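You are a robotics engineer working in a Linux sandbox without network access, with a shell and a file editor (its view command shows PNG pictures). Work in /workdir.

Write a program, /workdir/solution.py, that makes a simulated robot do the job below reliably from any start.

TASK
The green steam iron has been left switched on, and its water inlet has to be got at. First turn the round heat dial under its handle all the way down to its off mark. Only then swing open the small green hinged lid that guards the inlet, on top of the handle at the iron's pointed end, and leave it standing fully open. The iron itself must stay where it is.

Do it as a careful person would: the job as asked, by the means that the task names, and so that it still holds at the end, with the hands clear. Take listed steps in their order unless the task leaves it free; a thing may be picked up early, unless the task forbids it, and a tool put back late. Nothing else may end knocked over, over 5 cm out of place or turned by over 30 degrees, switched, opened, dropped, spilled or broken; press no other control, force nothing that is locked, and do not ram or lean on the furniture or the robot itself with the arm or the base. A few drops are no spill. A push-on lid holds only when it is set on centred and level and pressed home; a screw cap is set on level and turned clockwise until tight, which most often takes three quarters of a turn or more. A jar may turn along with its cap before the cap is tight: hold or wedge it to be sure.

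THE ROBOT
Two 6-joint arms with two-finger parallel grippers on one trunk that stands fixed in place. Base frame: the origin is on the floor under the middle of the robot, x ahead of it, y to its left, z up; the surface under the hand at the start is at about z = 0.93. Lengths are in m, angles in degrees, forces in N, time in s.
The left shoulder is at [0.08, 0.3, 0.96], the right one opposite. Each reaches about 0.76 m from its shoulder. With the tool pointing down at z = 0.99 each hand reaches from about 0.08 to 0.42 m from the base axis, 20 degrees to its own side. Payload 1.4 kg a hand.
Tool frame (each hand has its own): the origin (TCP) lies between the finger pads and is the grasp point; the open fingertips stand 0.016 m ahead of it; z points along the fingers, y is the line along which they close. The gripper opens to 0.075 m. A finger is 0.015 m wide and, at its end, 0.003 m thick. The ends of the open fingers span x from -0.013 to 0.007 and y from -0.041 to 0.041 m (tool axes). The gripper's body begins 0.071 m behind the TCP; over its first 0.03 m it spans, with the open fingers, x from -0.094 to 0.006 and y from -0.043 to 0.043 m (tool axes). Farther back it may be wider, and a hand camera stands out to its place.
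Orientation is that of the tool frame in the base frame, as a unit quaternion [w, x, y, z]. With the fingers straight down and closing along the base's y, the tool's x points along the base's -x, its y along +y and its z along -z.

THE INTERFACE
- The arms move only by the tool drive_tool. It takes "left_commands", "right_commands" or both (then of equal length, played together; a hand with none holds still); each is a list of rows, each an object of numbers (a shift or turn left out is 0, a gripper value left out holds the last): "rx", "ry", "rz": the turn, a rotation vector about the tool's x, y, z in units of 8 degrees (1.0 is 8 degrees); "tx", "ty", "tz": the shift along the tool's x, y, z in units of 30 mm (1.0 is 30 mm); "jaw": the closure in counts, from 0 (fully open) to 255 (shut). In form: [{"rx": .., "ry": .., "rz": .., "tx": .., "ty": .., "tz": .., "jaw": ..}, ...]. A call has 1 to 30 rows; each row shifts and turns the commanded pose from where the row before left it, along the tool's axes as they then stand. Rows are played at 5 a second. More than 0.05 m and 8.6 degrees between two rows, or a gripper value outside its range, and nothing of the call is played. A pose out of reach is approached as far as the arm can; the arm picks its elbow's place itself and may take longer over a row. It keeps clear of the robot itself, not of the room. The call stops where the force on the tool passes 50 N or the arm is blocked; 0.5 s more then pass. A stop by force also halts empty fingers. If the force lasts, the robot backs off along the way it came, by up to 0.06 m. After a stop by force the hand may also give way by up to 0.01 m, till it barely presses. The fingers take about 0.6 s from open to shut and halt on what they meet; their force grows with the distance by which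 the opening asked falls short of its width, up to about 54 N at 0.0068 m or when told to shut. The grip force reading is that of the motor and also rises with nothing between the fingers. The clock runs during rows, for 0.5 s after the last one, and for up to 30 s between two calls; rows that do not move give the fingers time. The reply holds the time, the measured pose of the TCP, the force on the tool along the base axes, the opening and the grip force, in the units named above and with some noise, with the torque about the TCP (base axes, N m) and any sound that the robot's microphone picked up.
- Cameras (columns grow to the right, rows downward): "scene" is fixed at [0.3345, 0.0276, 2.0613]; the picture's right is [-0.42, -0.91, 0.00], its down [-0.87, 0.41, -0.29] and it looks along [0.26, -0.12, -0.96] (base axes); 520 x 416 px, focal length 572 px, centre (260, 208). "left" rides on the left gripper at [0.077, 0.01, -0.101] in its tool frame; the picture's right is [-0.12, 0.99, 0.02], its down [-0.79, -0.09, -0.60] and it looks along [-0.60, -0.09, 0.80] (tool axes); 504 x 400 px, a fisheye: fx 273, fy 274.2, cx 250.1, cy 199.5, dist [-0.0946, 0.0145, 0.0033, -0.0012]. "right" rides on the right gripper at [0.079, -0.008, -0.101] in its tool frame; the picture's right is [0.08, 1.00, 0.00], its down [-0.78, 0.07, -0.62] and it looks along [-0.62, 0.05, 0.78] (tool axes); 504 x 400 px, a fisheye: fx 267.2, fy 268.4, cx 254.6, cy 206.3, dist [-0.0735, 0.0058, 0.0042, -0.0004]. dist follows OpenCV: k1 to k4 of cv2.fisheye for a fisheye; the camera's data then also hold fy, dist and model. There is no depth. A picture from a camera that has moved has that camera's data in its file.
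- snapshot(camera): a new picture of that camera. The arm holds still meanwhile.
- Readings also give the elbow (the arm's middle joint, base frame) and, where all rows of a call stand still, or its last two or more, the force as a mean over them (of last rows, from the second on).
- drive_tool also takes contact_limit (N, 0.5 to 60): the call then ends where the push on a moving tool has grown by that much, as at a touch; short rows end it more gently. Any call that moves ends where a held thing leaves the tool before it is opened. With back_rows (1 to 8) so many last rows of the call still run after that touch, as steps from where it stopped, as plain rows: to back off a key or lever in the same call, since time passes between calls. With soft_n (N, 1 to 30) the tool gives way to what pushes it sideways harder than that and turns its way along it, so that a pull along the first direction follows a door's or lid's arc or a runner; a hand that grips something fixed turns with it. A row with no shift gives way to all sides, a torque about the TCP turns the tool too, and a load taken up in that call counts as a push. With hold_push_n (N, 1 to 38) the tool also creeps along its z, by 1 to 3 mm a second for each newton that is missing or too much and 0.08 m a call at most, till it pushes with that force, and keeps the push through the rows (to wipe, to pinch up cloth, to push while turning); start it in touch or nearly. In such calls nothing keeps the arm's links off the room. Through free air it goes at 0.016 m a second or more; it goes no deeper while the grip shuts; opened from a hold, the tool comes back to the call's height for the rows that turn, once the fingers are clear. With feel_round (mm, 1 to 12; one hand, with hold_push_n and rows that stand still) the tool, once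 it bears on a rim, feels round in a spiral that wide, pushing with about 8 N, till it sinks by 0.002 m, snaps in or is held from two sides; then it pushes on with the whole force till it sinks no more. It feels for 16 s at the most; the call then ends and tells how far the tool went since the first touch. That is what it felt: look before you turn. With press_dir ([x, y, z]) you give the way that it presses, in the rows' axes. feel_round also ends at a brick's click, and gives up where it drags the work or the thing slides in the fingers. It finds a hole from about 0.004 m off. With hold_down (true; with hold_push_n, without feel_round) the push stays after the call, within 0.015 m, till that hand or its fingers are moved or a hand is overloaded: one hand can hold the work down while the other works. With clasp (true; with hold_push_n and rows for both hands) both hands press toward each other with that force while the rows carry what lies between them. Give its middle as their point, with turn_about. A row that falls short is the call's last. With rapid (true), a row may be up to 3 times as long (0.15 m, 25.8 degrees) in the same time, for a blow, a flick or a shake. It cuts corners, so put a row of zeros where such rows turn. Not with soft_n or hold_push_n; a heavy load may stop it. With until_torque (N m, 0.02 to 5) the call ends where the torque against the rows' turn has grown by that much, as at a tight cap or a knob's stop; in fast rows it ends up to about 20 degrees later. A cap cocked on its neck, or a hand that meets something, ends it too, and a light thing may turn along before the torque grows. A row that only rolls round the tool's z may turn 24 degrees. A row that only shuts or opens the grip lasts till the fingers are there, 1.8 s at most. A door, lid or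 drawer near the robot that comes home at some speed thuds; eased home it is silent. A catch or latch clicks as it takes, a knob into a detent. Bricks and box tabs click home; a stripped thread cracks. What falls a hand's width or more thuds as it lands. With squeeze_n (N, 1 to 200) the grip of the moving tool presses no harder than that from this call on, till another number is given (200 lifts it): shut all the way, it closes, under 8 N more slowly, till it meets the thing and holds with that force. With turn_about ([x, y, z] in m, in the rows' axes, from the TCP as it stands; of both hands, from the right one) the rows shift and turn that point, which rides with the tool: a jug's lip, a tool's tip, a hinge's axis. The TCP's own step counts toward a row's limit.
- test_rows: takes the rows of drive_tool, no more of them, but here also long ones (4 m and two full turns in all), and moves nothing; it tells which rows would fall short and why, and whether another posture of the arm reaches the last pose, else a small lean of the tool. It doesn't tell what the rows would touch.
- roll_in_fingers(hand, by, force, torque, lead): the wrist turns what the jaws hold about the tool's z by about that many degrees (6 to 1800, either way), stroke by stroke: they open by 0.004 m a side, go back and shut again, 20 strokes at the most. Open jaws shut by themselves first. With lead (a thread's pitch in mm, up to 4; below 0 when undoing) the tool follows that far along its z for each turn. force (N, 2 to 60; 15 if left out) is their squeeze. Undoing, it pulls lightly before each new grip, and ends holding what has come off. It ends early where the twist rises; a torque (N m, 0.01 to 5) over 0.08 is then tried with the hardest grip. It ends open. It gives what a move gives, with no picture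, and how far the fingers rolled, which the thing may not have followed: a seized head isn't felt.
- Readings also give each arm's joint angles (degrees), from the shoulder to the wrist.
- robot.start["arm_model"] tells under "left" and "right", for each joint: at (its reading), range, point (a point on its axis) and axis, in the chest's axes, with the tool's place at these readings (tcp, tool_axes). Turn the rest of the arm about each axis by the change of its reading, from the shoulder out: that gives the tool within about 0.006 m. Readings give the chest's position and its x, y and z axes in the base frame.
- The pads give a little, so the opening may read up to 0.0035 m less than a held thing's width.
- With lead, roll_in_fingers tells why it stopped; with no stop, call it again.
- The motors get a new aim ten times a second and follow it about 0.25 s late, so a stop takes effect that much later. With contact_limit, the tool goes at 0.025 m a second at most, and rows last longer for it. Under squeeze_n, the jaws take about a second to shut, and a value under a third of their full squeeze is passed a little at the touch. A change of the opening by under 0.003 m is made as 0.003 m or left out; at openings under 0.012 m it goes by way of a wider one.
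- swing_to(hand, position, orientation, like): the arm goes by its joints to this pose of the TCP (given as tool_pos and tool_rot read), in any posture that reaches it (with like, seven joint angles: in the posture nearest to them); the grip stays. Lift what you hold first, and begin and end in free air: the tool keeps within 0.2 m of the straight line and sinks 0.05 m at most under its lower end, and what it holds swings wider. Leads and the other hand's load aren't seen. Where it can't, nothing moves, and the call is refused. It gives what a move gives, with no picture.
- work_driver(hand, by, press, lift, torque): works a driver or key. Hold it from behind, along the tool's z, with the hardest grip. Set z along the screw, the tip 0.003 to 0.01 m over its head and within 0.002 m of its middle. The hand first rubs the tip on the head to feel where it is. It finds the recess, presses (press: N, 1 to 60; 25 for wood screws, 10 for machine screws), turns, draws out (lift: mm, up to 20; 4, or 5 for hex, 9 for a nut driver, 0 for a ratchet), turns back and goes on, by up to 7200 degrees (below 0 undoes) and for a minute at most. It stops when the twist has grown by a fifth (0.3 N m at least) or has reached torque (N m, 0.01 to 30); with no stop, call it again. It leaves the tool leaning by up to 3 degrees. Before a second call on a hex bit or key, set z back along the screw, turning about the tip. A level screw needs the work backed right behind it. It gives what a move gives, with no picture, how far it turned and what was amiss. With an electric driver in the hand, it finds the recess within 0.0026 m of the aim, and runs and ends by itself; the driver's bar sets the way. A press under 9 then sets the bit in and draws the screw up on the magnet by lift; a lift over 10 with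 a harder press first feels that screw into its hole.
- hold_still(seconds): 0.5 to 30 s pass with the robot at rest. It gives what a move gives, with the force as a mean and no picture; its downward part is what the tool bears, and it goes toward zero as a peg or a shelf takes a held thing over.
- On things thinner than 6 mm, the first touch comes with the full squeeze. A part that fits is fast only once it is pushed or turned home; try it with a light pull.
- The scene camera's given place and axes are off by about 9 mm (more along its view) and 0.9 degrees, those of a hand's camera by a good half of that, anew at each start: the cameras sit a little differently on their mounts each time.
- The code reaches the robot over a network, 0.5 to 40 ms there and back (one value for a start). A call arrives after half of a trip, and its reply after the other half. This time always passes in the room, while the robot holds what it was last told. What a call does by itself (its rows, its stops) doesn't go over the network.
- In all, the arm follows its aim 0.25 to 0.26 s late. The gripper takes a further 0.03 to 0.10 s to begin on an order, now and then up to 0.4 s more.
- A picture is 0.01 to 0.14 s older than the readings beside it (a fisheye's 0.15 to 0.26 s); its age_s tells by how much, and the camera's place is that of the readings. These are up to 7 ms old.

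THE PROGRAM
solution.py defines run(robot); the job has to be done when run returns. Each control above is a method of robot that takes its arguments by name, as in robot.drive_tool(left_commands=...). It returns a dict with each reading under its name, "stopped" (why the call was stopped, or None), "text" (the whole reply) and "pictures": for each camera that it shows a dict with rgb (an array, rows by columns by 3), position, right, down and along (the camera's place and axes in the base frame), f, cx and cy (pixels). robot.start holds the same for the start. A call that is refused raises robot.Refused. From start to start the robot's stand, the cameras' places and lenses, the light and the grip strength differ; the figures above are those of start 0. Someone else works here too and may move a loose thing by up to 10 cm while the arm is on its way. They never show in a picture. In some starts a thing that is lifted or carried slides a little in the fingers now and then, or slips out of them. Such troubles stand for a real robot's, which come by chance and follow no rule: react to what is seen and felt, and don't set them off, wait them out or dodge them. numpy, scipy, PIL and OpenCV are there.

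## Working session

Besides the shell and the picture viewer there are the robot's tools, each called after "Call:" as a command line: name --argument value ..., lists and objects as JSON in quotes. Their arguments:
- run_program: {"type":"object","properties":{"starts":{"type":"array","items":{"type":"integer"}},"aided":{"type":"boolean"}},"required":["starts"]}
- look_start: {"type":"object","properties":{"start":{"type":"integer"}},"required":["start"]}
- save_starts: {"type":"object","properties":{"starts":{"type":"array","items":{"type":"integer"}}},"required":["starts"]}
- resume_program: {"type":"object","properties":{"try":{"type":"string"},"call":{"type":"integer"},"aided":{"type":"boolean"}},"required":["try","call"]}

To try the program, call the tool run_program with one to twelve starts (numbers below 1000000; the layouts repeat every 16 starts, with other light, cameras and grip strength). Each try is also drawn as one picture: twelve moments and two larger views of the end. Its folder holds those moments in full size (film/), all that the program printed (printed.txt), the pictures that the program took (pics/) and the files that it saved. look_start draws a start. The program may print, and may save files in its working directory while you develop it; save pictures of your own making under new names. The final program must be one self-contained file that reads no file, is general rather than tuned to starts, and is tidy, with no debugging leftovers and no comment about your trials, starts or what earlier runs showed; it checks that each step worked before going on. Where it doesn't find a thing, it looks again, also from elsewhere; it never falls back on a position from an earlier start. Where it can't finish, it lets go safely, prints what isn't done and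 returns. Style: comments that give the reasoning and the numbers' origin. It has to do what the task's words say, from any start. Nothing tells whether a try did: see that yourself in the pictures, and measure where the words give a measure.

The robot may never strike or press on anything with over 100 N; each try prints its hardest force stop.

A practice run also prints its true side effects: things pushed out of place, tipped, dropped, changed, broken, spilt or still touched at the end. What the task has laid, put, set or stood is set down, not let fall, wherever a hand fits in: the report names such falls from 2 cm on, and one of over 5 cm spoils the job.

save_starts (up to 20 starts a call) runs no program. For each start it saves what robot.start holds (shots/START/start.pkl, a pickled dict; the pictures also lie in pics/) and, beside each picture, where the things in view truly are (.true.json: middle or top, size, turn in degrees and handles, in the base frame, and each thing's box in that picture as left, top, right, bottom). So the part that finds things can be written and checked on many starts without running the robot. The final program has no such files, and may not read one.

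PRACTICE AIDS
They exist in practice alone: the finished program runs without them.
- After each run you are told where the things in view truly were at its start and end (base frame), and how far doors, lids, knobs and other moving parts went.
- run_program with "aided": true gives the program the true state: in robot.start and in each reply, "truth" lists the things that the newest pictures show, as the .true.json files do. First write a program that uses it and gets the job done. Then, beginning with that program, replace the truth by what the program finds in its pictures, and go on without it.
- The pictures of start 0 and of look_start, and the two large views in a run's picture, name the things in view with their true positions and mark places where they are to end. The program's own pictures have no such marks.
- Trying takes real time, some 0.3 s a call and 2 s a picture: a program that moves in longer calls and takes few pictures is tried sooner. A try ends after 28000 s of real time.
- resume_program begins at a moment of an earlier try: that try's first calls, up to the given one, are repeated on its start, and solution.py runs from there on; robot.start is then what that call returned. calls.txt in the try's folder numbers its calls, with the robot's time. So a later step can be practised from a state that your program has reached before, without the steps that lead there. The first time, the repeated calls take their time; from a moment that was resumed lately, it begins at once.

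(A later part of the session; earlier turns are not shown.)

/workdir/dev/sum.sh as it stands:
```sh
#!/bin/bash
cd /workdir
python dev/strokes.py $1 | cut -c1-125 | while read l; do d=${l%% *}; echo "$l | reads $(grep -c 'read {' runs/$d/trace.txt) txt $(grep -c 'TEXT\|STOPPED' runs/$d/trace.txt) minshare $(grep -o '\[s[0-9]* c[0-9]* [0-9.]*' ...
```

```bash
cd /workdir && ls runs | tail -30; for d in runs/038*; do echo == $d; grep -v '^  \[s\|calib' $d/trace.txt | cut -c1-170 | head -70; done
```

```text
034_start26
035_start1028
035_start1033
035_start26
036_start1100
036_start1101
036_start1102
036_start1103
036_start1104
036_start1105
036_start1106
036_start1107
036_start1108
036_start1109
036_start1111
036_start1113
037_start2000
037_start2001
037_start2002
037_start2003
037_start2004
037_start2005
037_start2006
037_start2007
037_start2008
037_start2009
037_start2010
037_start2011
038_start2002
038_start2006
== runs/038_start2002
  scene {'share': 0.892}
  posture {'side': 'right', 'posture': (95, 23, 90)}
  read {'angle': np.int64(90), 'score': 0.283, 'truth': [90.0, 15.0]}
  lead {'by': 0.129}
    f 0.0 0/60 off 1 [  1.8 -26.3   7.4] F [ 3.6 -7.   8.1] 90.0 14.9 [0.715, -0.021, 0.969] slid [-2.1 -0.2  1.8] 0.75
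    f 1.0 0/60 off 1 [  1.7 -26.1   7.4] F [ 2.  -2.4  9. ] 90.0 14.9 [0.715, -0.021, 0.969] slid [-1.3  0.2  2.3] 0.73
    f 2.0 0/60 off 1 [  1.5 -25.8   7.3] F [ 4.4 -6.4  9.4] 90.0 14.9 [0.715, -0.021, 0.969] slid [-1.6  0.3  2.5] 0.73
    f 3.0 1/60 off 2 [  1.  -25.4   7.3] F [ 5.1 -4.4 10.4] 89.9 14.9 [0.715, -0.021, 0.969] slid [-1.8  0.2  2.5] 0.74
    f 3.8 2/60 off 2 [ -0.1 -24.9   7.3] F [ 4.2 -3.  10.5] 89.9 14.9 [0.715, -0.021, 0.969] slid [-1.7 -0.3  2. ] 0.74
    f 4.5 3/60 off 3 [ -1.2 -24.4   7.4] F [ 4.7 -1.5 12.2] 89.9 14.9 [0.715, -0.021, 0.969] slid [-1.8 -0.5  2.2] 0.74
    f 5.2 5/60 off 3 [ -3.  -23.9   7.4] F [ 6.6 -3.8 12.1] 89.8 14.9 [0.715, -0.021, 0.969] slid [-2.1 -0.4  2.4] 0.76
    f 5.8 5/60 off 3 [ -3.1 -23.8   7.4] F [ 7.8 -6.1 13.5] 89.7 14.9 [0.715, -0.021, 0.969] slid [-2.2 -0.3  2.3] 0.74
    f 6.8 6/60 off 3 [ -3.2 -23.8   7.4] F [ 6.4 -3.2 14.8] 89.6 14.9 [0.715, -0.021, 0.969] slid [-2.1 -0.3  2.6] 0.76
    f 7.5 6/60 off 3 [ -3.3 -23.8   7.4] F [ 7.3 -6.  15.1] 89.5 14.9 [0.715, -0.021, 0.969] slid [-2.2 -0.2  2.8] 0.77
    f 8.5 5/60 off 3 [ -3.2 -23.8   7.4] F [ 8.9 -5.5 16.4] 89.4 14.9 [0.715, -0.021, 0.969] slid [-2.5 -0.3  3.2] 0.78
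    f 9.8 6/60 off 3 [ -3.3 -23.7   7.2] F [11.4 -9.5 16.3] 89.2 14.9 [0.715, -0.021, 0.969] slid [-2.4 -0.5  3.5] 0.77
    f 10.5 6/60 off 3 [ -3.5 -23.7   7.3] F [11.  -7.5 17.5] 88.9 14.9 [0.715, -0.021, 0.969] slid [-2.3 -0.4  3.4] 0.75
    f 11.5 6/60 off 3 [ -3.5 -23.6   7.4] F [13.1 -9.9 16.6] 88.8 14.9 [0.715, -0.021, 0.969] slid [-2.7 -0.4  3.2] 0.75
    f 12.5 6/60 off 3 [ -3.8 -23.6   7.3] F [12.5 -8.3 17.6] 88.3 14.9 [0.715, -0.021, 0.969] slid [-2.5 -0.3  3.2] 0.73
    f 13.5 6/60 off 3 [ -3.9 -23.5   7.4] F [ 14.1 -12.1  16.5] 88.1 14.9 [0.715, -0.021, 0.969] slid [-2.7 -0.4  3. ] 0.78
    f 14.5 20/60 off 4 [-19.6 -24.1   7.5] F [ 9.1 -2.8 13.5] 66.2 14.8 [0.715, -0.021, 0.969] slid [-4.6 -1.1  3.5] 0.79
  STOPPED 56 stopped in row 3 (right hand): the force on the tool passed its limit at 91 N (the readings are from after the stop); the commanded pose is now the measured 
  TEXT 56 stopped in row 3 (right hand): the force on the tool passed its limit at 91 N (the readings are from after the stop); the commanded pose is now the measured one
  TROUBLE {'why': 'the arm met something on its way'}
  TEXT 61 right hand out of reach, approached as far as the arm can: row 5 (row 5: joint 4 at its end (1 is at the shoulder); short by 0.021 m and 2.0 degrees)
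  scene {'share': 0.892}
  TEXT 63 right hand out of reach, approached as far as the arm can: row 15 (row 15: the arm can't take that pose from this posture; short by 0.025 m and 1.0 degrees)
  TROUBLE {'why': "the iron isn't where it was seen before"}
  TEXT 69 right hand out of reach, approached as far as the arm can: row 27 (row 27: joint 4 at its end (1 is at the shoulder); short by 0.021 m and 2.0 degrees)
  scene {'share': 0.894}
  TEXT 80 right hand out of reach, approached as far as the arm can: row 10 (row 10: joint 4 at its end (1 is at the shoulder); short by 0.008 m and 1.0 degrees)
  posture {'side': 'left', 'posture': (70, 21, 90)}
  read {'angle': np.int64(64), 'score': 0.269, 'truth': [66.2, 14.7]}
  lead {'by': 0.128}
    f 0.0 0/48 off 2 [ -8.8 -26.2   6.8] F [-0.4 -8.4  6.8] 66.1 14.7 [0.748, -0.022, 0.969] slid [-0.8  1.   0.5] 0.63
    f 1.0 0/48 off 2 [ -9.1 -25.    6.7] F [ 1.5 -5.   8.3] 66.1 14.7 [0.748, -0.022, 0.969] slid [1.4 1.  0.7] 0.65
    f 2.0 0/48 off 2 [ -9.  -24.8   6.6] F [ 1.8 -5.4  9.7] 66.1 14.7 [0.748, -0.022, 0.969] slid [1.1 1.  0.2] 0.64
    f 3.0 0/48 off 2 [ -9.4 -24.3   6.4] F [ 2.3 -8.9  9.9] 66.0 14.7 [0.748, -0.022, 0.969] slid [ 1.   0.7 -0.2] 0.63
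    f 4.0 0/48 off 2 [ -9.8 -23.5   6.6] F [ 3.  -2.6 11.9] 66.0 14.7 [0.748, -0.022, 0.969] slid [ 0.8  0.7 -0.4] 0.64
    f 5.0 1/48 off 2 [-10.1 -23.2   6.5] F [ 3.9 -7.6 12.5] 65.9 14.7 [0.748, -0.022, 0.969] slid [ 0.3  0.5 -0.4] 0.65
    f 5.8 2/48 off 2 [-11.3 -22.7   6.5] F [ 4.3 -6.7 12.4] 65.9 14.7 [0.748, -0.022, 0.969] slid [ 0.8  0.8 -0.5] 0.65
    f 6.5 5/48 off 2 [-13.7 -21.3   6.6] F [ 5.  -2.7 14.1] 65.8 14.7 [0.748, -0.022, 0.969] slid [0.8 0.8 0. ] 0.66
    f 6.8 5/48 off 2 [-13.8 -21.2   6.4] F [ 4.1 -8.5 13.7] 65.8 14.7 [0.748, -0.022, 0.969] slid [ 0.7  1.  -0. ] 0.63
    f 7.8 5/48 off 2 [-13.9 -21.1   6.4] F [ 5.6 -4.7 15. ] 65.5 14.6 [0.748, -0.022, 0.969] slid [ 0.7  1.3 -0.1] 0.63
    f 8.8 6/48 off 2 [-14.  -21.    6.5] F [ 4.7 -9.8 14.9] 65.1 14.6 [0.748, -0.022, 0.969] slid [ 0.6  1.3 -0.3] 0.65
    f 9.5 6/48 off 2 [-14.5 -20.7   6.5] F [  4.  -10.2  14.8] 64.0 14.6 [0.748, -0.022, 0.969] slid [ 0.6  1.3 -0.5] 0.63
    f 10.5 8/48 off 3 [-15.7 -18.8   6.5] F [ 5.  -8.5 14. ] 59.2 14.6 [0.748, -0.022, 0.969] slid [ 0.1  0.8 -0.6] 0.61
    f 11.0 12/48 off 3 [-17.6 -16.2   6.6] F [ 6.7 -5.9 13.4] 52.5 14.6 [0.748, -0.022, 0.969] slid [-0.7  0.9 -0.6] 0.64
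    f 11.0 16/48 off 3 [-19.8 -13.7   6.5] F [ 5.8 -9.5 14.7] 46.2 14.6 [0.748, -0.022, 0.969] slid [-0.5  1.3 -0.5] 0.60
    f 11.0 20/48 off 3 [-22.3 -10.3   6.4] F [ 4.5 -9.6 14.1] 38.6 14.6 [0.748, -0.022, 0.969] slid [-0.2  1.7 -0.3] 0.60
    f 11.0 25/48 off 3 [-23.7  -6.6   6.5] F [ 3.5 -7.9 15.2] 31.7 14.6 [0.748, -0.022, 0.969] slid [-0.2  1.8 -0.2] 0.61
    f 10.8 30/48 off 3 [-24.6  -2.1   6.5] F [ 1.2 -9.5 14.2] 23.7 14.6 [0.748, -0.022, 0.969] slid [ 0.4  2.1 -0.1] 0.62
    f 10.5 36/48 off 2 [-24.9   3.5   6.7] F [  0.3 -10.2  15. ] 14.2 14.6 [0.748, -0.022, 0.969] slid [1.  2.6 0.1] 0.59
    f 10.0 38/48 off 2 [-24.7   5.7   6.7] F [ 1.3 -8.7 14.9] 10.4 14.6 [0.749, -0.022, 0.969] slid [1.2 4.6 0.3] 0.56
    f 10.5 40/48 off 2 [-24.3   7.9   6.9] F [-0.4 -8.2 15. ] 8.4 14.6 [0.752, -0.023, 0.969] slid [0.9 6.8 0.1] 0.53
    f 11.0 43/48 off 1 [-24.4  10.5   6.7] F [ 1.3 -1.1 14.7] 0.0 14.6 [0.752, -0.023, 0.969] slid [ 1.1 10.5  1.9] 0.57
    f 11.2 43/48 off 1 [-24.6  10.4   6.5] F [-0.6 -5.7 14.7] -0.0 14.6 [0.753, -0.023, 0.969] slid [ 1.2 11.8  4.6] 0.57
  read {'angle': np.int64(0), 'score': 0.278, 'truth': [0.0, 14.5]}
  lead {'by': 0.138}
  scene {'share': 0.882}
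  posture {'side': 'right', 'posture': (70, 15, 90)}
  read {'angle': np.int64(15), 'score': 0.797, 'truth': [0.0, 14.5]}
  lead {'by': 0.53}
    [140.8  -1.   30.2] F [ 5.3 -4.9  0.2] 0.0 14.5 [0.753, -0.023, 0.969]
    [141.5  -1.9  23. ] F [-0.8  0.4  1.9] 0.0 14.5 [0.753, -0.023, 0.969]
    f 0.0 3/45 off 2 [131.4  -1.7  36.7] F [ 1.8 -0.7 -1.2] 0.0 24.3 [0.753, -0.023, 0.969] slid [-0.7 -0.2  1.2] 0.59
    f 0.1 6/45 off 1 [130.2  -1.8  41.3] F [ 0.8 -1.1 -2.9] 0.0 32.3 [0.753, -0.023, 0.969] slid [-0.6 -0.2  1.3] 0.62
    f 0.2 10/45 off 2 [129.1  -1.6  46.3] F [ 4.9 -3.3 -1. ] 0.0 42.1 [0.753, -0.023, 0.969] slid [-0.4  0.5  0.9] 0.57
    f 0.2 14/45 off 2 [128.   -1.7  50.8] F [ 5.  -3.3 -1. ] 0.0 51.2 [0.753, -0.023, 0.969] slid [-0.4  0.2  0.9] 0.58
    f 0.2 20/45 off 1 [126.5  -2.   55.7] F [ 6.1 -4.4 -1.2] 0.0 61.3 [0.753, -0.023, 0.969] slid [-0.2 -0.1  1. ] 0.50
== runs/038_start2006
  scene {'share': 0.932}
  posture {'side': 'right', 'posture': (95, 23, 90)}
  read {'angle': np.int64(89), 'score': 0.288, 'truth': [90.0, 15.0]}
  lead {'by': 0.135}
    f 0.0 0/60 off 1 [  1.6 -25.8   7.9] F [ 3.  -4.3  7.3] 90.0 14.9 [0.677, -0.049, 0.985] slid [-1.8  0.1  1.9] 0.75
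    f 1.0 0/60 off 2 [  1.1 -25.    7.8] F [ 2.7 -4.9  8.2] 90.0 14.9 [0.677, -0.049, 0.985] slid [-0.8  0.2  2.1] 0.74
    f 2.0 0/60 off 2 [  0.9 -24.9   7.9] F [ 3.5 -3.6  9. ] 90.0 14.9 [0.677, -0.049, 0.985] slid [-1.4 -0.1  1.6] 0.73
    f 3.0 2/60 off 3 [ -0.1 -24.5   8. ] F [ 3.7 -3.2 10.7] 89.9 14.9 [0.677, -0.049, 0.985] slid [-1.2 -0.1  1.3] 0.75
    f 3.5 3/60 off 3 [ -1.4 -24.2   7.9] F [ 3.6 -0.7 11. ] 89.9 14.9 [0.677, -0.049, 0.985] slid [-1.3 -0.4  1.6] 0.72
    f 4.2 4/60 off 3 [ -2.5 -23.9   7.9] F [ 5.6 -4.6 11.6] 89.9 14.9 [0.677, -0.049, 0.985] slid [-1.3 -0.2  1.8] 0.73
    f 5.0 4/60 off 3 [ -2.6 -23.8   7.9] F [ 6.3 -5.3 12.1] 89.8 14.9 [0.677, -0.049, 0.985] slid [-1.5 -0.2  2. ] 0.78
    f 6.0 4/60 off 3 [ -2.6 -23.9   7.9] F [ 6.7 -3.9 14.5] 89.7 14.9 [0.677, -0.049, 0.985] slid [-1.6  0.   2.1] 0.71
    f 7.0 4/60 off 3 [ -2.7 -23.8   7.8] F [ 8.6 -6.3 14. ] 89.6 14.9 [0.677, -0.049, 0.985] slid [-1.7  0.1  2.3] 0.75
    f 8.0 5/60 off 3 [ -2.7 -23.8   7.9] F [ 9.1 -7.9 16. ] 89.4 14.9 [0.677, -0.049, 0.985] slid [-1.9 -0.1  2.4] 0.72
    f 8.8 5/60 off 3 [ -2.8 -23.7   7.9] F [ 9.  -6.3 17. ] 89.3 14.9 [0.677, -0.049, 0.985] slid [-2.  -0.2  2.7] 0.77
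    f 9.8 5/60 off 3 [ -3.  -23.8   7.8] F [10.  -7.  16.5] 89.0 14.9 [0.677, -0.049, 0.985] slid [-2.1 -0.3  2.7] 0.75
    f 10.8 5/60 off 3 [ -3.1 -23.7   7.8] F [11.9 -9.7 16.1] 88.6 14.9 [0.677, -0.049, 0.985] slid [-2.2 -0.2  2.5] 0.75
    f 11.8 5/60 off 3 [ -3.4 -23.5   7.9] F [ 12.7 -10.2  16.6] 87.8 14.9 [0.677, -0.049, 0.985] slid [-2.2 -0.2  2.6] 0.76
    f 12.8 23/60 off 11 [-27.3 -26.8   7.4] F [ 5.7 -3.7 12.4] 65.5 14.9 [0.677, -0.045, 0.985] slid [-12.3  -4.8  -5.9] 0.85
  scene {'share': 0.944}
  posture {'side': 'right', 'posture': (95, 23, 90)}
  read {'angle': np.int64(64), 'score': 0.295, 'truth': [65.5, 13.9]}
  lead {'by': 0.151}
    f 0.0 1/48 off 1 [-10.3 -24.    7.9] F [ 3.  -4.   7.1] 65.5 13.9 [0.618, -0.101, 0.985] slid [-1.   0.4  1.7] 0.79
    f 0.8 2/48 off 2 [-11.1 -22.8   7.8] F [ 2.4 -3.2  6.9] 65.5 13.9 [0.618, -0.101, 0.985] slid [-1.   0.5  2. ] 0.80
    f 1.5 3/48 off 2 [-11.8 -21.8   7.8] F [ 3.4 -3.5  9. ] 65.4 13.9 [0.618, -0.101, 0.985] slid [-1.1  0.4  1.9] 0.76
    f 2.2 4/48 off 3 [-12.7 -20.9   7.9] F [ 2.3 -2.6  9.6] 65.4 13.9 [0.618, -0.101, 0.985] slid [-1.1  0.5  2.1] 0.81
    f 3.0 5/48 off 3 [-13.3 -20.3   7.9] F [ 3.8 -6.1  9.6] 65.1 13.9 [0.618, -0.101, 0.985] slid [-1.2  0.3  1.3] 0.79
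    f 3.8 5/48 off 3 [-13.4 -20.3   7.9] F [ 5.1 -5.2 11.8] 65.1 13.8 [0.618, -0.101, 0.985] slid [-1.3  0.2  1.5] 0.79
    f 4.8 6/48 off 3 [-14.1 -19.6   7.9] F [ 5.1 -6.7 12. ] 63.0 13.8 [0.618, -0.101, 0.985] slid [-1.1  0.4  1.5] 0.79
    f 5.5 8/48 off 3 [-15.2 -18.5   7.9] F [ 5.3 -6.3 12.3] 59.8 13.8 [0.618, -0.101, 0.985] slid [-1.2  0.5  1.6] 0.80
    f 6.0 12/48 off 3 [-17.5 -15.9   7.8] F [ 4.9 -6.4 13.3] 52.6 13.8 [0.618, -0.101, 0.985] slid [-1.   0.5  1.5] 0.84
    f 6.0 16/48 off 3 [-19.4 -13.5   7.8] F [ 4.8 -7.6 13.4] 46.5 13.8 [0.618, -0.101, 0.985] slid [-0.9  0.4  1.6] 0.83
    f 6.0 20/48 off 3 [-21.8 -10.5   7.9] F [ 5.3 -7.1 13. ] 39.8 13.8 [0.619, -0.101, 0.985] slid [-1.5  1.8  1.8] 0.84
    f 6.0 22/48 off 2 [-22.9  -9.    7.8] F [ 4.6 -7.5 13.2] 36.3 13.8 [0.621, -0.1, 0.985] slid [-2.2  4.   1.9] 0.83
    f 6.5 22/48 off 2 [-23.3  -8.7   7.8] F [ 2.5 -8.2 12.8] 35.6 13.8 [0.625, -0.099, 0.985] slid [-3.   7.4  2. ] 0.80
    f 7.5 23/48 off 3 [-23.1  -8.1   7.8] F [ 2.7 -7.4 13.8] 34.1 13.8 [0.63, -0.099, 0.985] slid [-4.7 12.5  2.4] 0.77
  read {'angle': np.int64(33), 'score': 0.293, 'truth': [33.9, 13.8]}
  lead {'by': 0.144}
    f 0.0 2/33 off 0 [-22.3 -14.6   7.9] F [ 3.2 -4.7 10. ] 33.8 13.8 [0.63, -0.098, 0.985] slid [0.4 1.  1. ] 0.84
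    f 0.5 4/33 off 1 [-23.6 -12.4   7.9] F [ 2.3 -4.8 11. ] 33.7 13.7 [0.63, -0.098, 0.985] slid [0.4 1.  1.3] 0.82
    f 1.0 8/33 off 0 [-25.2  -9.6   7.9] F [ 0.9 -4.9 12.4] 33.5 13.7 [0.63, -0.098, 0.985] slid [-0.2  1.   1.4] 0.84
    f 1.0 9/33 off 0 [-25.7  -8.1   7.8] F [ 3.9 -7.1 11.4] 33.3 13.7 [0.63, -0.098, 0.985] slid [-0.5  1.1  1.3] 0.82
    f 1.8 9/33 off 0 [-25.8  -8.    7.8] F [ 3.5 -8.7 13.3] 33.2 13.7 [0.63, -0.098, 0.985] slid [-0.4  1.3  1.3] 0.83
    f 2.8 9/33 off 0 [-25.8  -8.    7.9] F [ 2.4 -8.6 13.6] 32.9 13.7 [0.632, -0.098, 0.985] slid [-0.5  2.9  1.6] 0.85
    f 3.8 10/33 off 0 [-25.9  -7.8   7.8] F [ 1.  -5.6 14.3] 32.4 13.7 [0.634, -0.098, 0.985] slid [-1.1  4.8  2.2] 0.84
    f 4.5 10/33 off 0 [-26.1  -7.6   7.7] F [ 1.6 -7.7 14.8] 31.8 13.7 [0.637, -0.098, 0.985] slid [-1.4  8.2  2.4] 0.82
    f 5.5 10/33 off 0 [-26.   -7.1   7.8] F [ 2.1 -9.2 15.3] 30.7 13.7 [0.641, -0.098, 0.985] slid [-2.1 11.7  2.4] 0.82
  read {'angle': np.int64(30), 'score': 0.291, 'truth': [30.5, 13.7]}
  lead {'by': 0.145}
  TROUBLE {'why': 'the iron slides away sooner than its part gives'}
```

```bash
cd /workdir && dev/sum.sh 036; dev/sum.sh 03[2-5] | head -50; ls runs/038_start2006 runs/038_start2006/pics | head -120 | tr '\n' ' '; cat dev/strokes.py
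```

```text
036_start1100  0.899 r(95, 23, 90) f 1.8 2.5 2.2 1.8 1.2 1.5 end f 5.2 [-30.5, -3.0, 7.9] -0.0 z0 7.9 astra | reads 4 txt 0 minshare 0.68
036_start1101  0.973 r(95, 23, 90) f 13.8 13.2 6.9 7.9 11.1 11.1 end f 12.6 [-23.5, 4.9, 7.3] -0.0 z0 7.6 a | reads 4 txt 0 minshare 0.68
036_start1102  0.962 r(95, 23, 90) f 7.5 7.8 6.5 5.8 5.8 5.8 end f 6.8 [-26.0, 5.8, 7.2] -0.0 z0 7.4 astray | reads 4 txt 0 minshare 0.68
036_start1103  0.983 r(95, 23, 90) f 2.0 2.8 3.2 3.0 1.4 0.7 end f 2.2 [-21.4, 6.6, 7.5] -0.0 z0 7.8 astray | reads 4 txt 0 minshare 0.63
036_start1104  0.990 r(95, 23, 90) f 9.5 8.8 4.4 5.1 5.9 5.9 end f 6.9 [-26.3, 4.3, 7.6] -0.0 z0 8.0 astray | reads 4 txt 0 minshare 0.66
036_start1105  0.910 r(95, 23, 90) f  -   -   -   -   -   -  end f 18.0 [-4.8, -23.5, 8.2] 86.8 z0 8.4 astr | reads 5 txt 0 minshare 0.70
036_start1106  0.964 r(95, 23, 90) f 6.5 5.8 2.9 2.1 3.4 3.6 end f 4.9 [-26.4, 5.2, 7.5] -0.0 z0 7.8 astray | reads 4 txt 0 minshare 0.59
036_start1107  0.954 r(95, 23, 90) f 1.8 3.2 3.0 2.8 2.5 2.5 end f 5.5 [-28.6, -4.8, 7.7] -0.0 z0 7.6 astra | reads 4 txt 0 minshare 0.66
036_start1108  0.871 r(95, 23, 90) f 9.8 10.8 9.5 9.0 8.8 8.8 end f 9.0 [-24.7, 5.6, 7.5] -0.0 z0 7.5 astra | reads 8 txt 0 minshare 0.60
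036_start1109  0.884 r(95, 23, 90) f 2.8 3.0 2.2 1.5 1.0 1.0 end f 5.5 [-29.4, -0.2, 7.7] -0.0 z0 7.6 astra | reads 5 txt 0 minshare 0.65
036_start1111  0.982 r(95, 23, 90) f 5.5 5.5 2.8 2.5 2.5 2.5 end f 5.8 [-26.5, 6.3, 6.8] -0.0 z0 7.2 astray | reads 4 txt 0 minshare 0.70
036_start1113  0.887 l(86, 23, 90) f 6.0 6.0 6.0 6.0 3.0 3.0 end f 8.2 [-26.5, 2.0, 8.5] -0.0 z0 8.8 astray | reads 6 txt 0 minshare 0.68
032_start4     0.866 r(95, 23, 90) f 5.2 5.2 4.2 3.8 4.2 4.0 end f 5.5 [-27.7, 5.8, 7.2] -0.0 z0 7.2 astray | reads 7 txt 0 minshare 0.59
035_start26    0.892 r(95, 23, 90) f 3.0 3.0 1.5 1.0 1.0 1.0 end f 18.0 [-29.9, 5.2, 7.8] -0.0 z0 7.8 astra | reads 5 txt 0 minshare 0.60
034_start26    0.892 r(95, 23, 90) f 4.5 4.5 2.2 1.2 1.2 1.2 end f 20.0 [91.2, 59.5, 9.0] 0.1 z0 7.8 astray | reads 4 txt 0 minshare 0.23
032_start101   0.883 r(95, 23, 90) f 1.8 2.0 1.2 1.0 1.0 1.0 end f 3.8 [-27.6, 5.0, 7.6] -0.0 z0 7.6 astray | reads 7 txt 0 minshare 0.68
032_start105   0.871 l(86, 23, 90) f 3.8 3.5 2.8 2.8 2.1 2.4 end f 4.6 [-27.5, 7.0, 7.0] -0.0 z0 7.6 astray | reads 7 txt 0 minshare 0.63
033_start107   0.986 r(95, 23, 90) f 11.2 5.6 4.6 7.1 9.1 9.1 end f 10.1 [-27.0, 5.4, 7.6] -0.0 z0 7.8 astr | reads 4 txt 0 minshare 0.67
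034_start107   0.985 r(95, 23, 90) f 11.8 12.2 5.6 7.4 9.4 9.4 end f 10.6 [-29.7, 6.4, 7.7] -0.0 z0 7.8 ast | reads 4 txt 0 minshare 0.68
033_start115   0.945 r(95, 23, 90) f 12.2 13.0 12.2 11.5 11.2 10.8 end f 14.0 [-26.3, 5.2, 7.2] -0.0 z0 6.8 | reads 4 txt 0 minshare 0.65
033_start1013  0.888 r(95, 23, 90) f 3.8 6.0 3.0 3.2 3.5 3.8 end f 9.0 [-26.1, 3.3, 7.7] -0.0 z0 7.5 astray | reads 7 txt 0 minshare 0.64
033_start1028  0.873 r(95, 23, 90) f 9.2 9.2 9.0 8.8 4.4 4.4 end f 4.9 [-20.8, 6.4, 8.2] -0.0 z0 8.0 astray | reads 8 txt 0 minshare 0.54
035_start1028  0.872 r(95, 23, 90) f 9.5 9.5 9.8 9.0 7.5 7.5 end f 18.0 [-21.0, 6.7, 8.1] -0.0 z0 8.1 astra | reads 8 txt 0 minshare 0.58
032_start1028  0.874 r(95, 23, 90) f 10.2 9.8 9.2 9.0 8.2 4.1 end f 5.1 [-20.2, 6.3, 8.2] -0.0 z0 8.3 astra | reads 11 txt 0 minshare 0.54
032_start1029  0.880 r(95, 23, 90) f 2.5 1.8 1.5 1.2 1.8 1.8 end f 5.5 [-26.7, 5.6, 7.4] -0.0 z0 7.5 astray | reads 7 txt 0 minshare 0.66
035_start1033  0.882 l(86, 23, 90) f 4.0 4.0 4.8 6.5 6.2 6.2 end f 18.0 [-19.9, 5.0, 8.3] -0.0 z0 8.4 astra | reads 5 txt 0 minshare 0.65
032_start1033  0.882 l(86, 23, 90) f 4.0 4.0 4.2 5.5 5.8 5.8 end f 5.1 [-19.9, 4.6, 8.3] -0.0 z0 8.4 astray | reads 5 txt 0 minshare 0.64
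032_start1044  0.870 r(95, 23, 90) f  -   -   -   -   -   -  end f 13.8 [-3.8, -25.5, 7.7] 87.8 z0 7.6 astr | reads 7 txt 2 minshare 0.59
033_start1044  0.870 r(95, 23, 90) f 14.5 7.2 6.2 9.2 11.5 11.5 end f 12.5 [-27.0, 5.3, 7.8] -0.0 z0 7.7 as | reads 7 txt 0 minshare 0.60
032_start1045  0.887 r(95, 23, 90) f 4.0 4.8 2.4 1.9 1.9 2.1 end f 6.9 [-29.1, -8.2, 7.6] -0.0 z0 7.8 astra | reads 4 txt 0 minshare 0.69
033_start1049  0.883 l(86, 23, 90) f 3.5 3.5 2.2 2.2 1.1 1.1 end f 6.4 [-26.6, -6.6, 8.2] -0.0 z0 8.6 astra | reads 5 txt 0 minshare 0.70
032_start1049  0.885 l(86, 23, 90) f 3.8 3.8 3.8 3.8 1.9 1.9 end f 2.7 [-30.5, -10.4, 8.6] -0.0 z0 8.7 astr | reads 8 txt 0 minshare 0.68
032_start1061  0.881 r(95, 23, 90) f 7.8 7.5 6.5 6.0 6.5 6.5 end f 7.8 [-25.9, 6.2, 7.3] -0.0 z0 7.3 astray | reads 4 txt 0 minshare 0.63
runs/038_start2006: calls.txt film film.png fit01.jpg fit02.jpg fit03.jpg fit04.jpg fit05.jpg fit06.jpg fit07.jpg fit08.jpg fit09.jpg fit10.jpg fit11.jpg fit12.jpg fit13.jpg fit14.jpg fit15.jpg fit16.jpg fit17.jpg fit18.jpg fit19.jpg fit20.jpg fit21.jpg fit22.jpg fit23.jpg fit24.jpg fit25.jpg fit26.jpg fit27.jpg fit28.jpg fit29.jpg fit30.jpg fit31.jpg fit32.jpg fit33.jpg fit34.jpg fit35.jpg fit36.jpg fit37.jpg fit38.jpg fit39.jpg fit40.jpg fit41.jpg fit42.jpg fit43.jpg fit44.jpg fit45.jpg fit46.jpg fit47.jpg fit48.jpg fit49.jpg fit50.jpg fit51.jpg fit52.jpg fit53.jpg fit54.jpg log.pkl pics printed.txt solution.py trace.txt  runs/038_start2006/pics: 000_left.json 000_left.png 000_right.json 000_right.png 000_scene.json 000_scene.png 001_scene.json 001_scene.png 007_right.json 007_right.png 009_right.json 009_right.png 010_right.json 010_right.png 013_right.json 013_right.png 015_right.json 015_right.png 018_right.json 018_right.png 020_right.json 020_right.png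 024_right.json 024_right.png 029_right.json 029_right.png 031_right.json 031_right.png 033_right.json 033_right.png 035_right.json 035_right.png 038_right.json 038_right.png 040_right.json 040_right.png 042_right.json 042_right.png 044_right.json 044_right.png 047_right.json 047_right.png 049_right.json 049_right.png 051_right.json 051_right.png 053_right.json 053_right.png 056_right.json 056_right.png 058_right.json 058_right.png 060_right.json 060_right.png 067_right.json import sys,re,glob
# first stroke summary: force at which dial passes given angles
for r in sys.argv[1:]:
  for f in sorted(glob.glob('runs/%s*/trace.txt'%r),key=lambda f:int(re.findall(r'start(\d+)',f)[0])):
    rows=[];size=None;n=0;side=''
    for l in open(f):
        m=re.search(r'calib size ([\d.]+)',l)
        if m and not rows: size=m[1]
        if 'posture' in l and not rows: side=l.split("'")[3][0]+l.split(':')[-1].strip(' }\n')
        m=re.match(r'\s+f ([\d.]+) (\d+)/(\d+) off (\d+) \[(.*?)\] F \[(.*?)\] (\S+)',l)
        if m: rows.append((float(m[1]),[float(x) for x in m[5].split()],float(m[7]),int(m[4])))
        elif rows: break
    if not rows: continue
    at=lambda a:next(('%.1f'%r[0] for r in rows if r[2]<a),' - ')
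    print(f.split('/')[1].ljust(14),size,side,'f@85/70/50/30/10/1:',*[at(a) for a in (85,70,50,30,10,1)],'end f %.1f'%rows[-1][0],rows[-1][1],rows[-1][2],'z0 %.1f'%rows[0][1][2],'astray',max(r[3] for r in rows))
```

```bash
cd /workdir && sed -n 20,70p runs/038_start2006/calls.txt | cut -c1-150; python3 - <<'P'
import cv2,numpy as np
d='runs/038_start2006/pics/'
ims=[cv2.resize(cv2.imread(d+n+'_right.png'),None,fx=1.5,fy=1.5,interpolation=cv2.INTER_CUBIC) for n in ('020','053','056','058')]
cv2.imwrite('m0.png',np.vstack([np.hstack(ims[:2]),np.hstack(ims[2:])]))
P
```

```text
20 36.2 s drive_tool
21 38.4 s drive_tool
22 39.7 s drive_tool
23 39.7 s snapshot
24 41.2 s drive_tool
25 41.2 s snapshot
26 42.8 s drive_tool
27 42.8 s snapshot
28 44.4 s drive_tool
29 44.4 s snapshot
30 45.8 s drive_tool
31 45.8 s snapshot
32 47.1 s drive_tool
33 47.2 s snapshot
34 48.5 s drive_tool
35 48.5 s snapshot
36 50.1 s drive_tool
37 50.1 s snapshot
38 51.7 s drive_tool
39 51.7 s snapshot
40 53.2 s drive_tool
41 53.2 s snapshot
42 54.6 s drive_tool
43 54.6 s snapshot
44 56.0 s drive_tool
45 56.0 s snapshot
46 57.4 s drive_tool
47 57.4 s snapshot
48 58.7 s drive_tool
49 58.8 s snapshot
50 60.3 s drive_tool
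51 60.4 s snapshot
52 65.1 s drive_tool
53 66.9 s drive_tool
54 69.6 s drive_tool
55 70.9 s drive_tool
56 70.9 s snapshot
57 77.7 s drive_tool
58 82.5 s drive_tool
59 82.5 s snapshot
60 92.0 s drive_tool
61 92.0 s snapshot
62 95.2 s drive_tool
63 95.2 s snapshot
64 98.1 s drive_tool
65 98.1 s snapshot
66 101.4 s drive_tool
67 101.5 s snapshot
68 103.0 s drive_tool
69 103.0 s snapshot
70 105.6 s drive_tool
```

```bash
cd /workdir && ls runs/038_start2006/pics/*.png | xargs -n1 basename | head -40 | tr '\n' ' '; python3 - <<'P'
import cv2,numpy as np,pickle
L=pickle.load(open('runs/038_start2006/log.pkl','rb'))['log']
calls=[l for l in L if l[0]!='sight']
ims=[]
for n in (20,49,51,56):
    p=calls[n-1][2]['pictures']['right']['rgb']
    ims.append(cv2.resize(p[...,::-1],None,fx=1.5,fy=1.5,interpolation=cv2.INTER_CUBIC))
cv2.imwrite('m0.png',np.vstack([np.hstack(ims[:2]),np.hstack(ims[2:])]))
for n in range(46,58):
    o=calls[n-1][2]
    T={t['name']:t for t in o.get('truth') or []}
    print(n,calls[n-1][0],len(calls[n-1][1].get('right_commands',[])),o.get('right_tool_pos'),o.get('right_wrist_force'),o.get('right_joint angles'),T.get('iron heat dial',{}).get('pivot'))
P
```

```text
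000_left.png 000_right.png 000_scene.png 001_scene.png 007_right.png 009_right.png 010_right.png 013_right.png 015_right.png 018_right.png 020_right.png 024_right.png 029_right.png 031_right.png 033_right.png 035_right.png 038_right.png 040_right.png 042_right.png 044_right.png 047_right.png 049_right.png 051_right.png 053_right.png 056_right.png 058_right.png 060_right.png 067_right.png 071_scene.png 074_right.png 076_right.png 079_right.png 081_right.png 083_right.png 087_right.png 092_right.png 094_right.png 096_right.png 098_right.png 101_right.png xargs: basename: terminated by signal 13
Traceback (most recent call last):
  File "<stdin>", line 6, in <module>
KeyError: 'right'
```

```bash
cd /workdir && python3 - <<'P'
import cv2,numpy as np,pickle
L=pickle.load(open('runs/038_start2006/log.pkl','rb'))['log']
calls=[l for l in L if l[0]!='sight']
for n in range(44,62):
    o=calls[n-1][2]
    T={t['name']:t for t in o.get('truth') or []}
    print(n,calls[n-1][0],o.get('t'),len(calls[n-1][1].get('right_commands',[])),o.get('right_tool_pos'),o.get('right_wrist_force'),o.get('right_joint angles'),T.get('iron heat dial',{}).get('pivot'),list(o.get('pictures',{})))
P
head -20 runs/038_start2006/calls.txt
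```

```text
44 drive_tool 56.0 3 [0.6439, -0.0432, 0.9862] [-7.3, -9.9, 16.4] [25.3, 36.6, 0.0, 85.2, -3.9, 110.4, 101.3] [0.677, -0.049, 0.985] []
45 snapshot None 0 None None None [0.677, -0.049, 0.985] ['right']
46 drive_tool 57.4 3 [0.644, -0.0427, 0.9862] [-10.0, -11.8, 16.0] [25.3, 36.7, 0.0, 85.3, -4.2, 110.3, 101.3] [0.677, -0.049, 0.985] []
47 snapshot None 0 None None None [0.677, -0.049, 0.985] ['right']
48 drive_tool 58.7 3 [0.6442, -0.042, 0.9865] [-10.5, -12.5, 16.5] [25.4, 36.7, 0.0, 85.1, -4.1, 110.3, 101.3] [0.677, -0.049, 0.985] []
49 snapshot None 0 None None None [0.677, -0.049, 0.985] ['right']
50 drive_tool 60.3 3 [0.6363, -0.0105, 0.9779] [-3.7, -5.8, 12.3] [27.0, 38.5, 0.0, 84.9, -6.4, 105.6, 102.0] [0.677, -0.045, 0.985] []
51 snapshot None 0 None None None [0.677, -0.044, 0.985] ['right']
52 drive_tool 65.1 20 [0.6369, -0.003, 0.989] [-3.9, -3.1, -1.0] [28.0, 38.5, 0.0, 84.1, -6.2, 106.8, 108.8] [0.67, -0.035, 0.989] []
53 drive_tool 66.9 6 [0.636, -0.0014, 0.9917] [1.2, -1.1, -3.2] [28.4, 38.3, 0.0, 83.7, -5.4, 107.7, 108.9] [0.669, -0.034, 0.992] []
54 drive_tool 69.6 11 [0.5982, -0.0508, 0.9935] [6.3, 4.0, -2.6] [24.7, 26.6, 0.0, 100.5, -9.3, 103.7, 107.3] [0.629, -0.079, 0.995] []
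55 drive_tool 70.9 4 [0.5948, -0.0751, 1.0288] [-3.5, -1.8, -3.4] [23.1, 21.3, 0.0, 99.2, -3.6, 105.7, 100.3] [0.618, -0.101, 0.985] []
56 snapshot None 0 None None None [0.618, -0.101, 0.985] ['right']
57 drive_tool 77.7 30 [0.4669, -0.2578, 1.2094] [1.9, 2.1, 0.8] [6.0, 9.7, 0.0, 50.8, 67.9, 91.3, 4.1] [0.618, -0.101, 0.985] []
58 drive_tool 82.5 21 [0.2238, -0.4556, 1.2844] [1.8, 1.0, 1.1] [-51.6, -18.0, 0.0, 55.7, 82.6, 77.0, -7.3] [0.618, -0.101, 0.985] []
59 snapshot None 0 None None None [0.618, -0.101, 0.985] ['scene']
60 drive_tool 92.0 25 [0.4272, -0.1062, 1.1903] [-0.8, -2.0, 1.5] [30.9, 11.6, 0.0, 51.8, 68.5, 100.7, 11.3] [0.618, -0.101, 0.985] []
61 snapshot None 0 None None None [0.618, -0.101, 0.985] ['right']
1 0.1 s snapshot
2 9.2 s drive_tool
3 15.2 s drive_tool
4 16.7 s drive_tool
5 16.7 s snapshot
6 18.6 s drive_tool
7 18.7 s snapshot
8 18.8 s snapshot
9 22.2 s drive_tool
10 22.2 s snapshot
11 25.1 s drive_tool
12 25.1 s snapshot
13 28.4 s drive_tool
14 28.4 s snapshot
15 29.9 s drive_tool
16 30.0 s snapshot
17 32.5 s drive_tool
18 34.3 s drive_tool
19 34.3 s snapshot
20 36.2 s drive_tool
```

```bash
cd /workdir && python3 - <<'P'
import cv2,numpy as np,pickle
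L=pickle.load(open('runs/038_start2006/log.pkl','rb'))['log']
calls=[l for l in L if l[0]!='sight']
ims=[]
for n in (19,49,51,56):
    p=calls[n-1][2]['pictures']['right']['rgb']
    ims.append(cv2.resize(np.ascontiguousarray(p[...,::-1]),None,fx=1.5,fy=1.5,interpolation=cv2.INTER_CUBIC))
cv2.imwrite('m0.png',np.vstack([np.hstack(ims[:2]),np.hstack(ims[2:])]))
P
```

```text
(no output)
```

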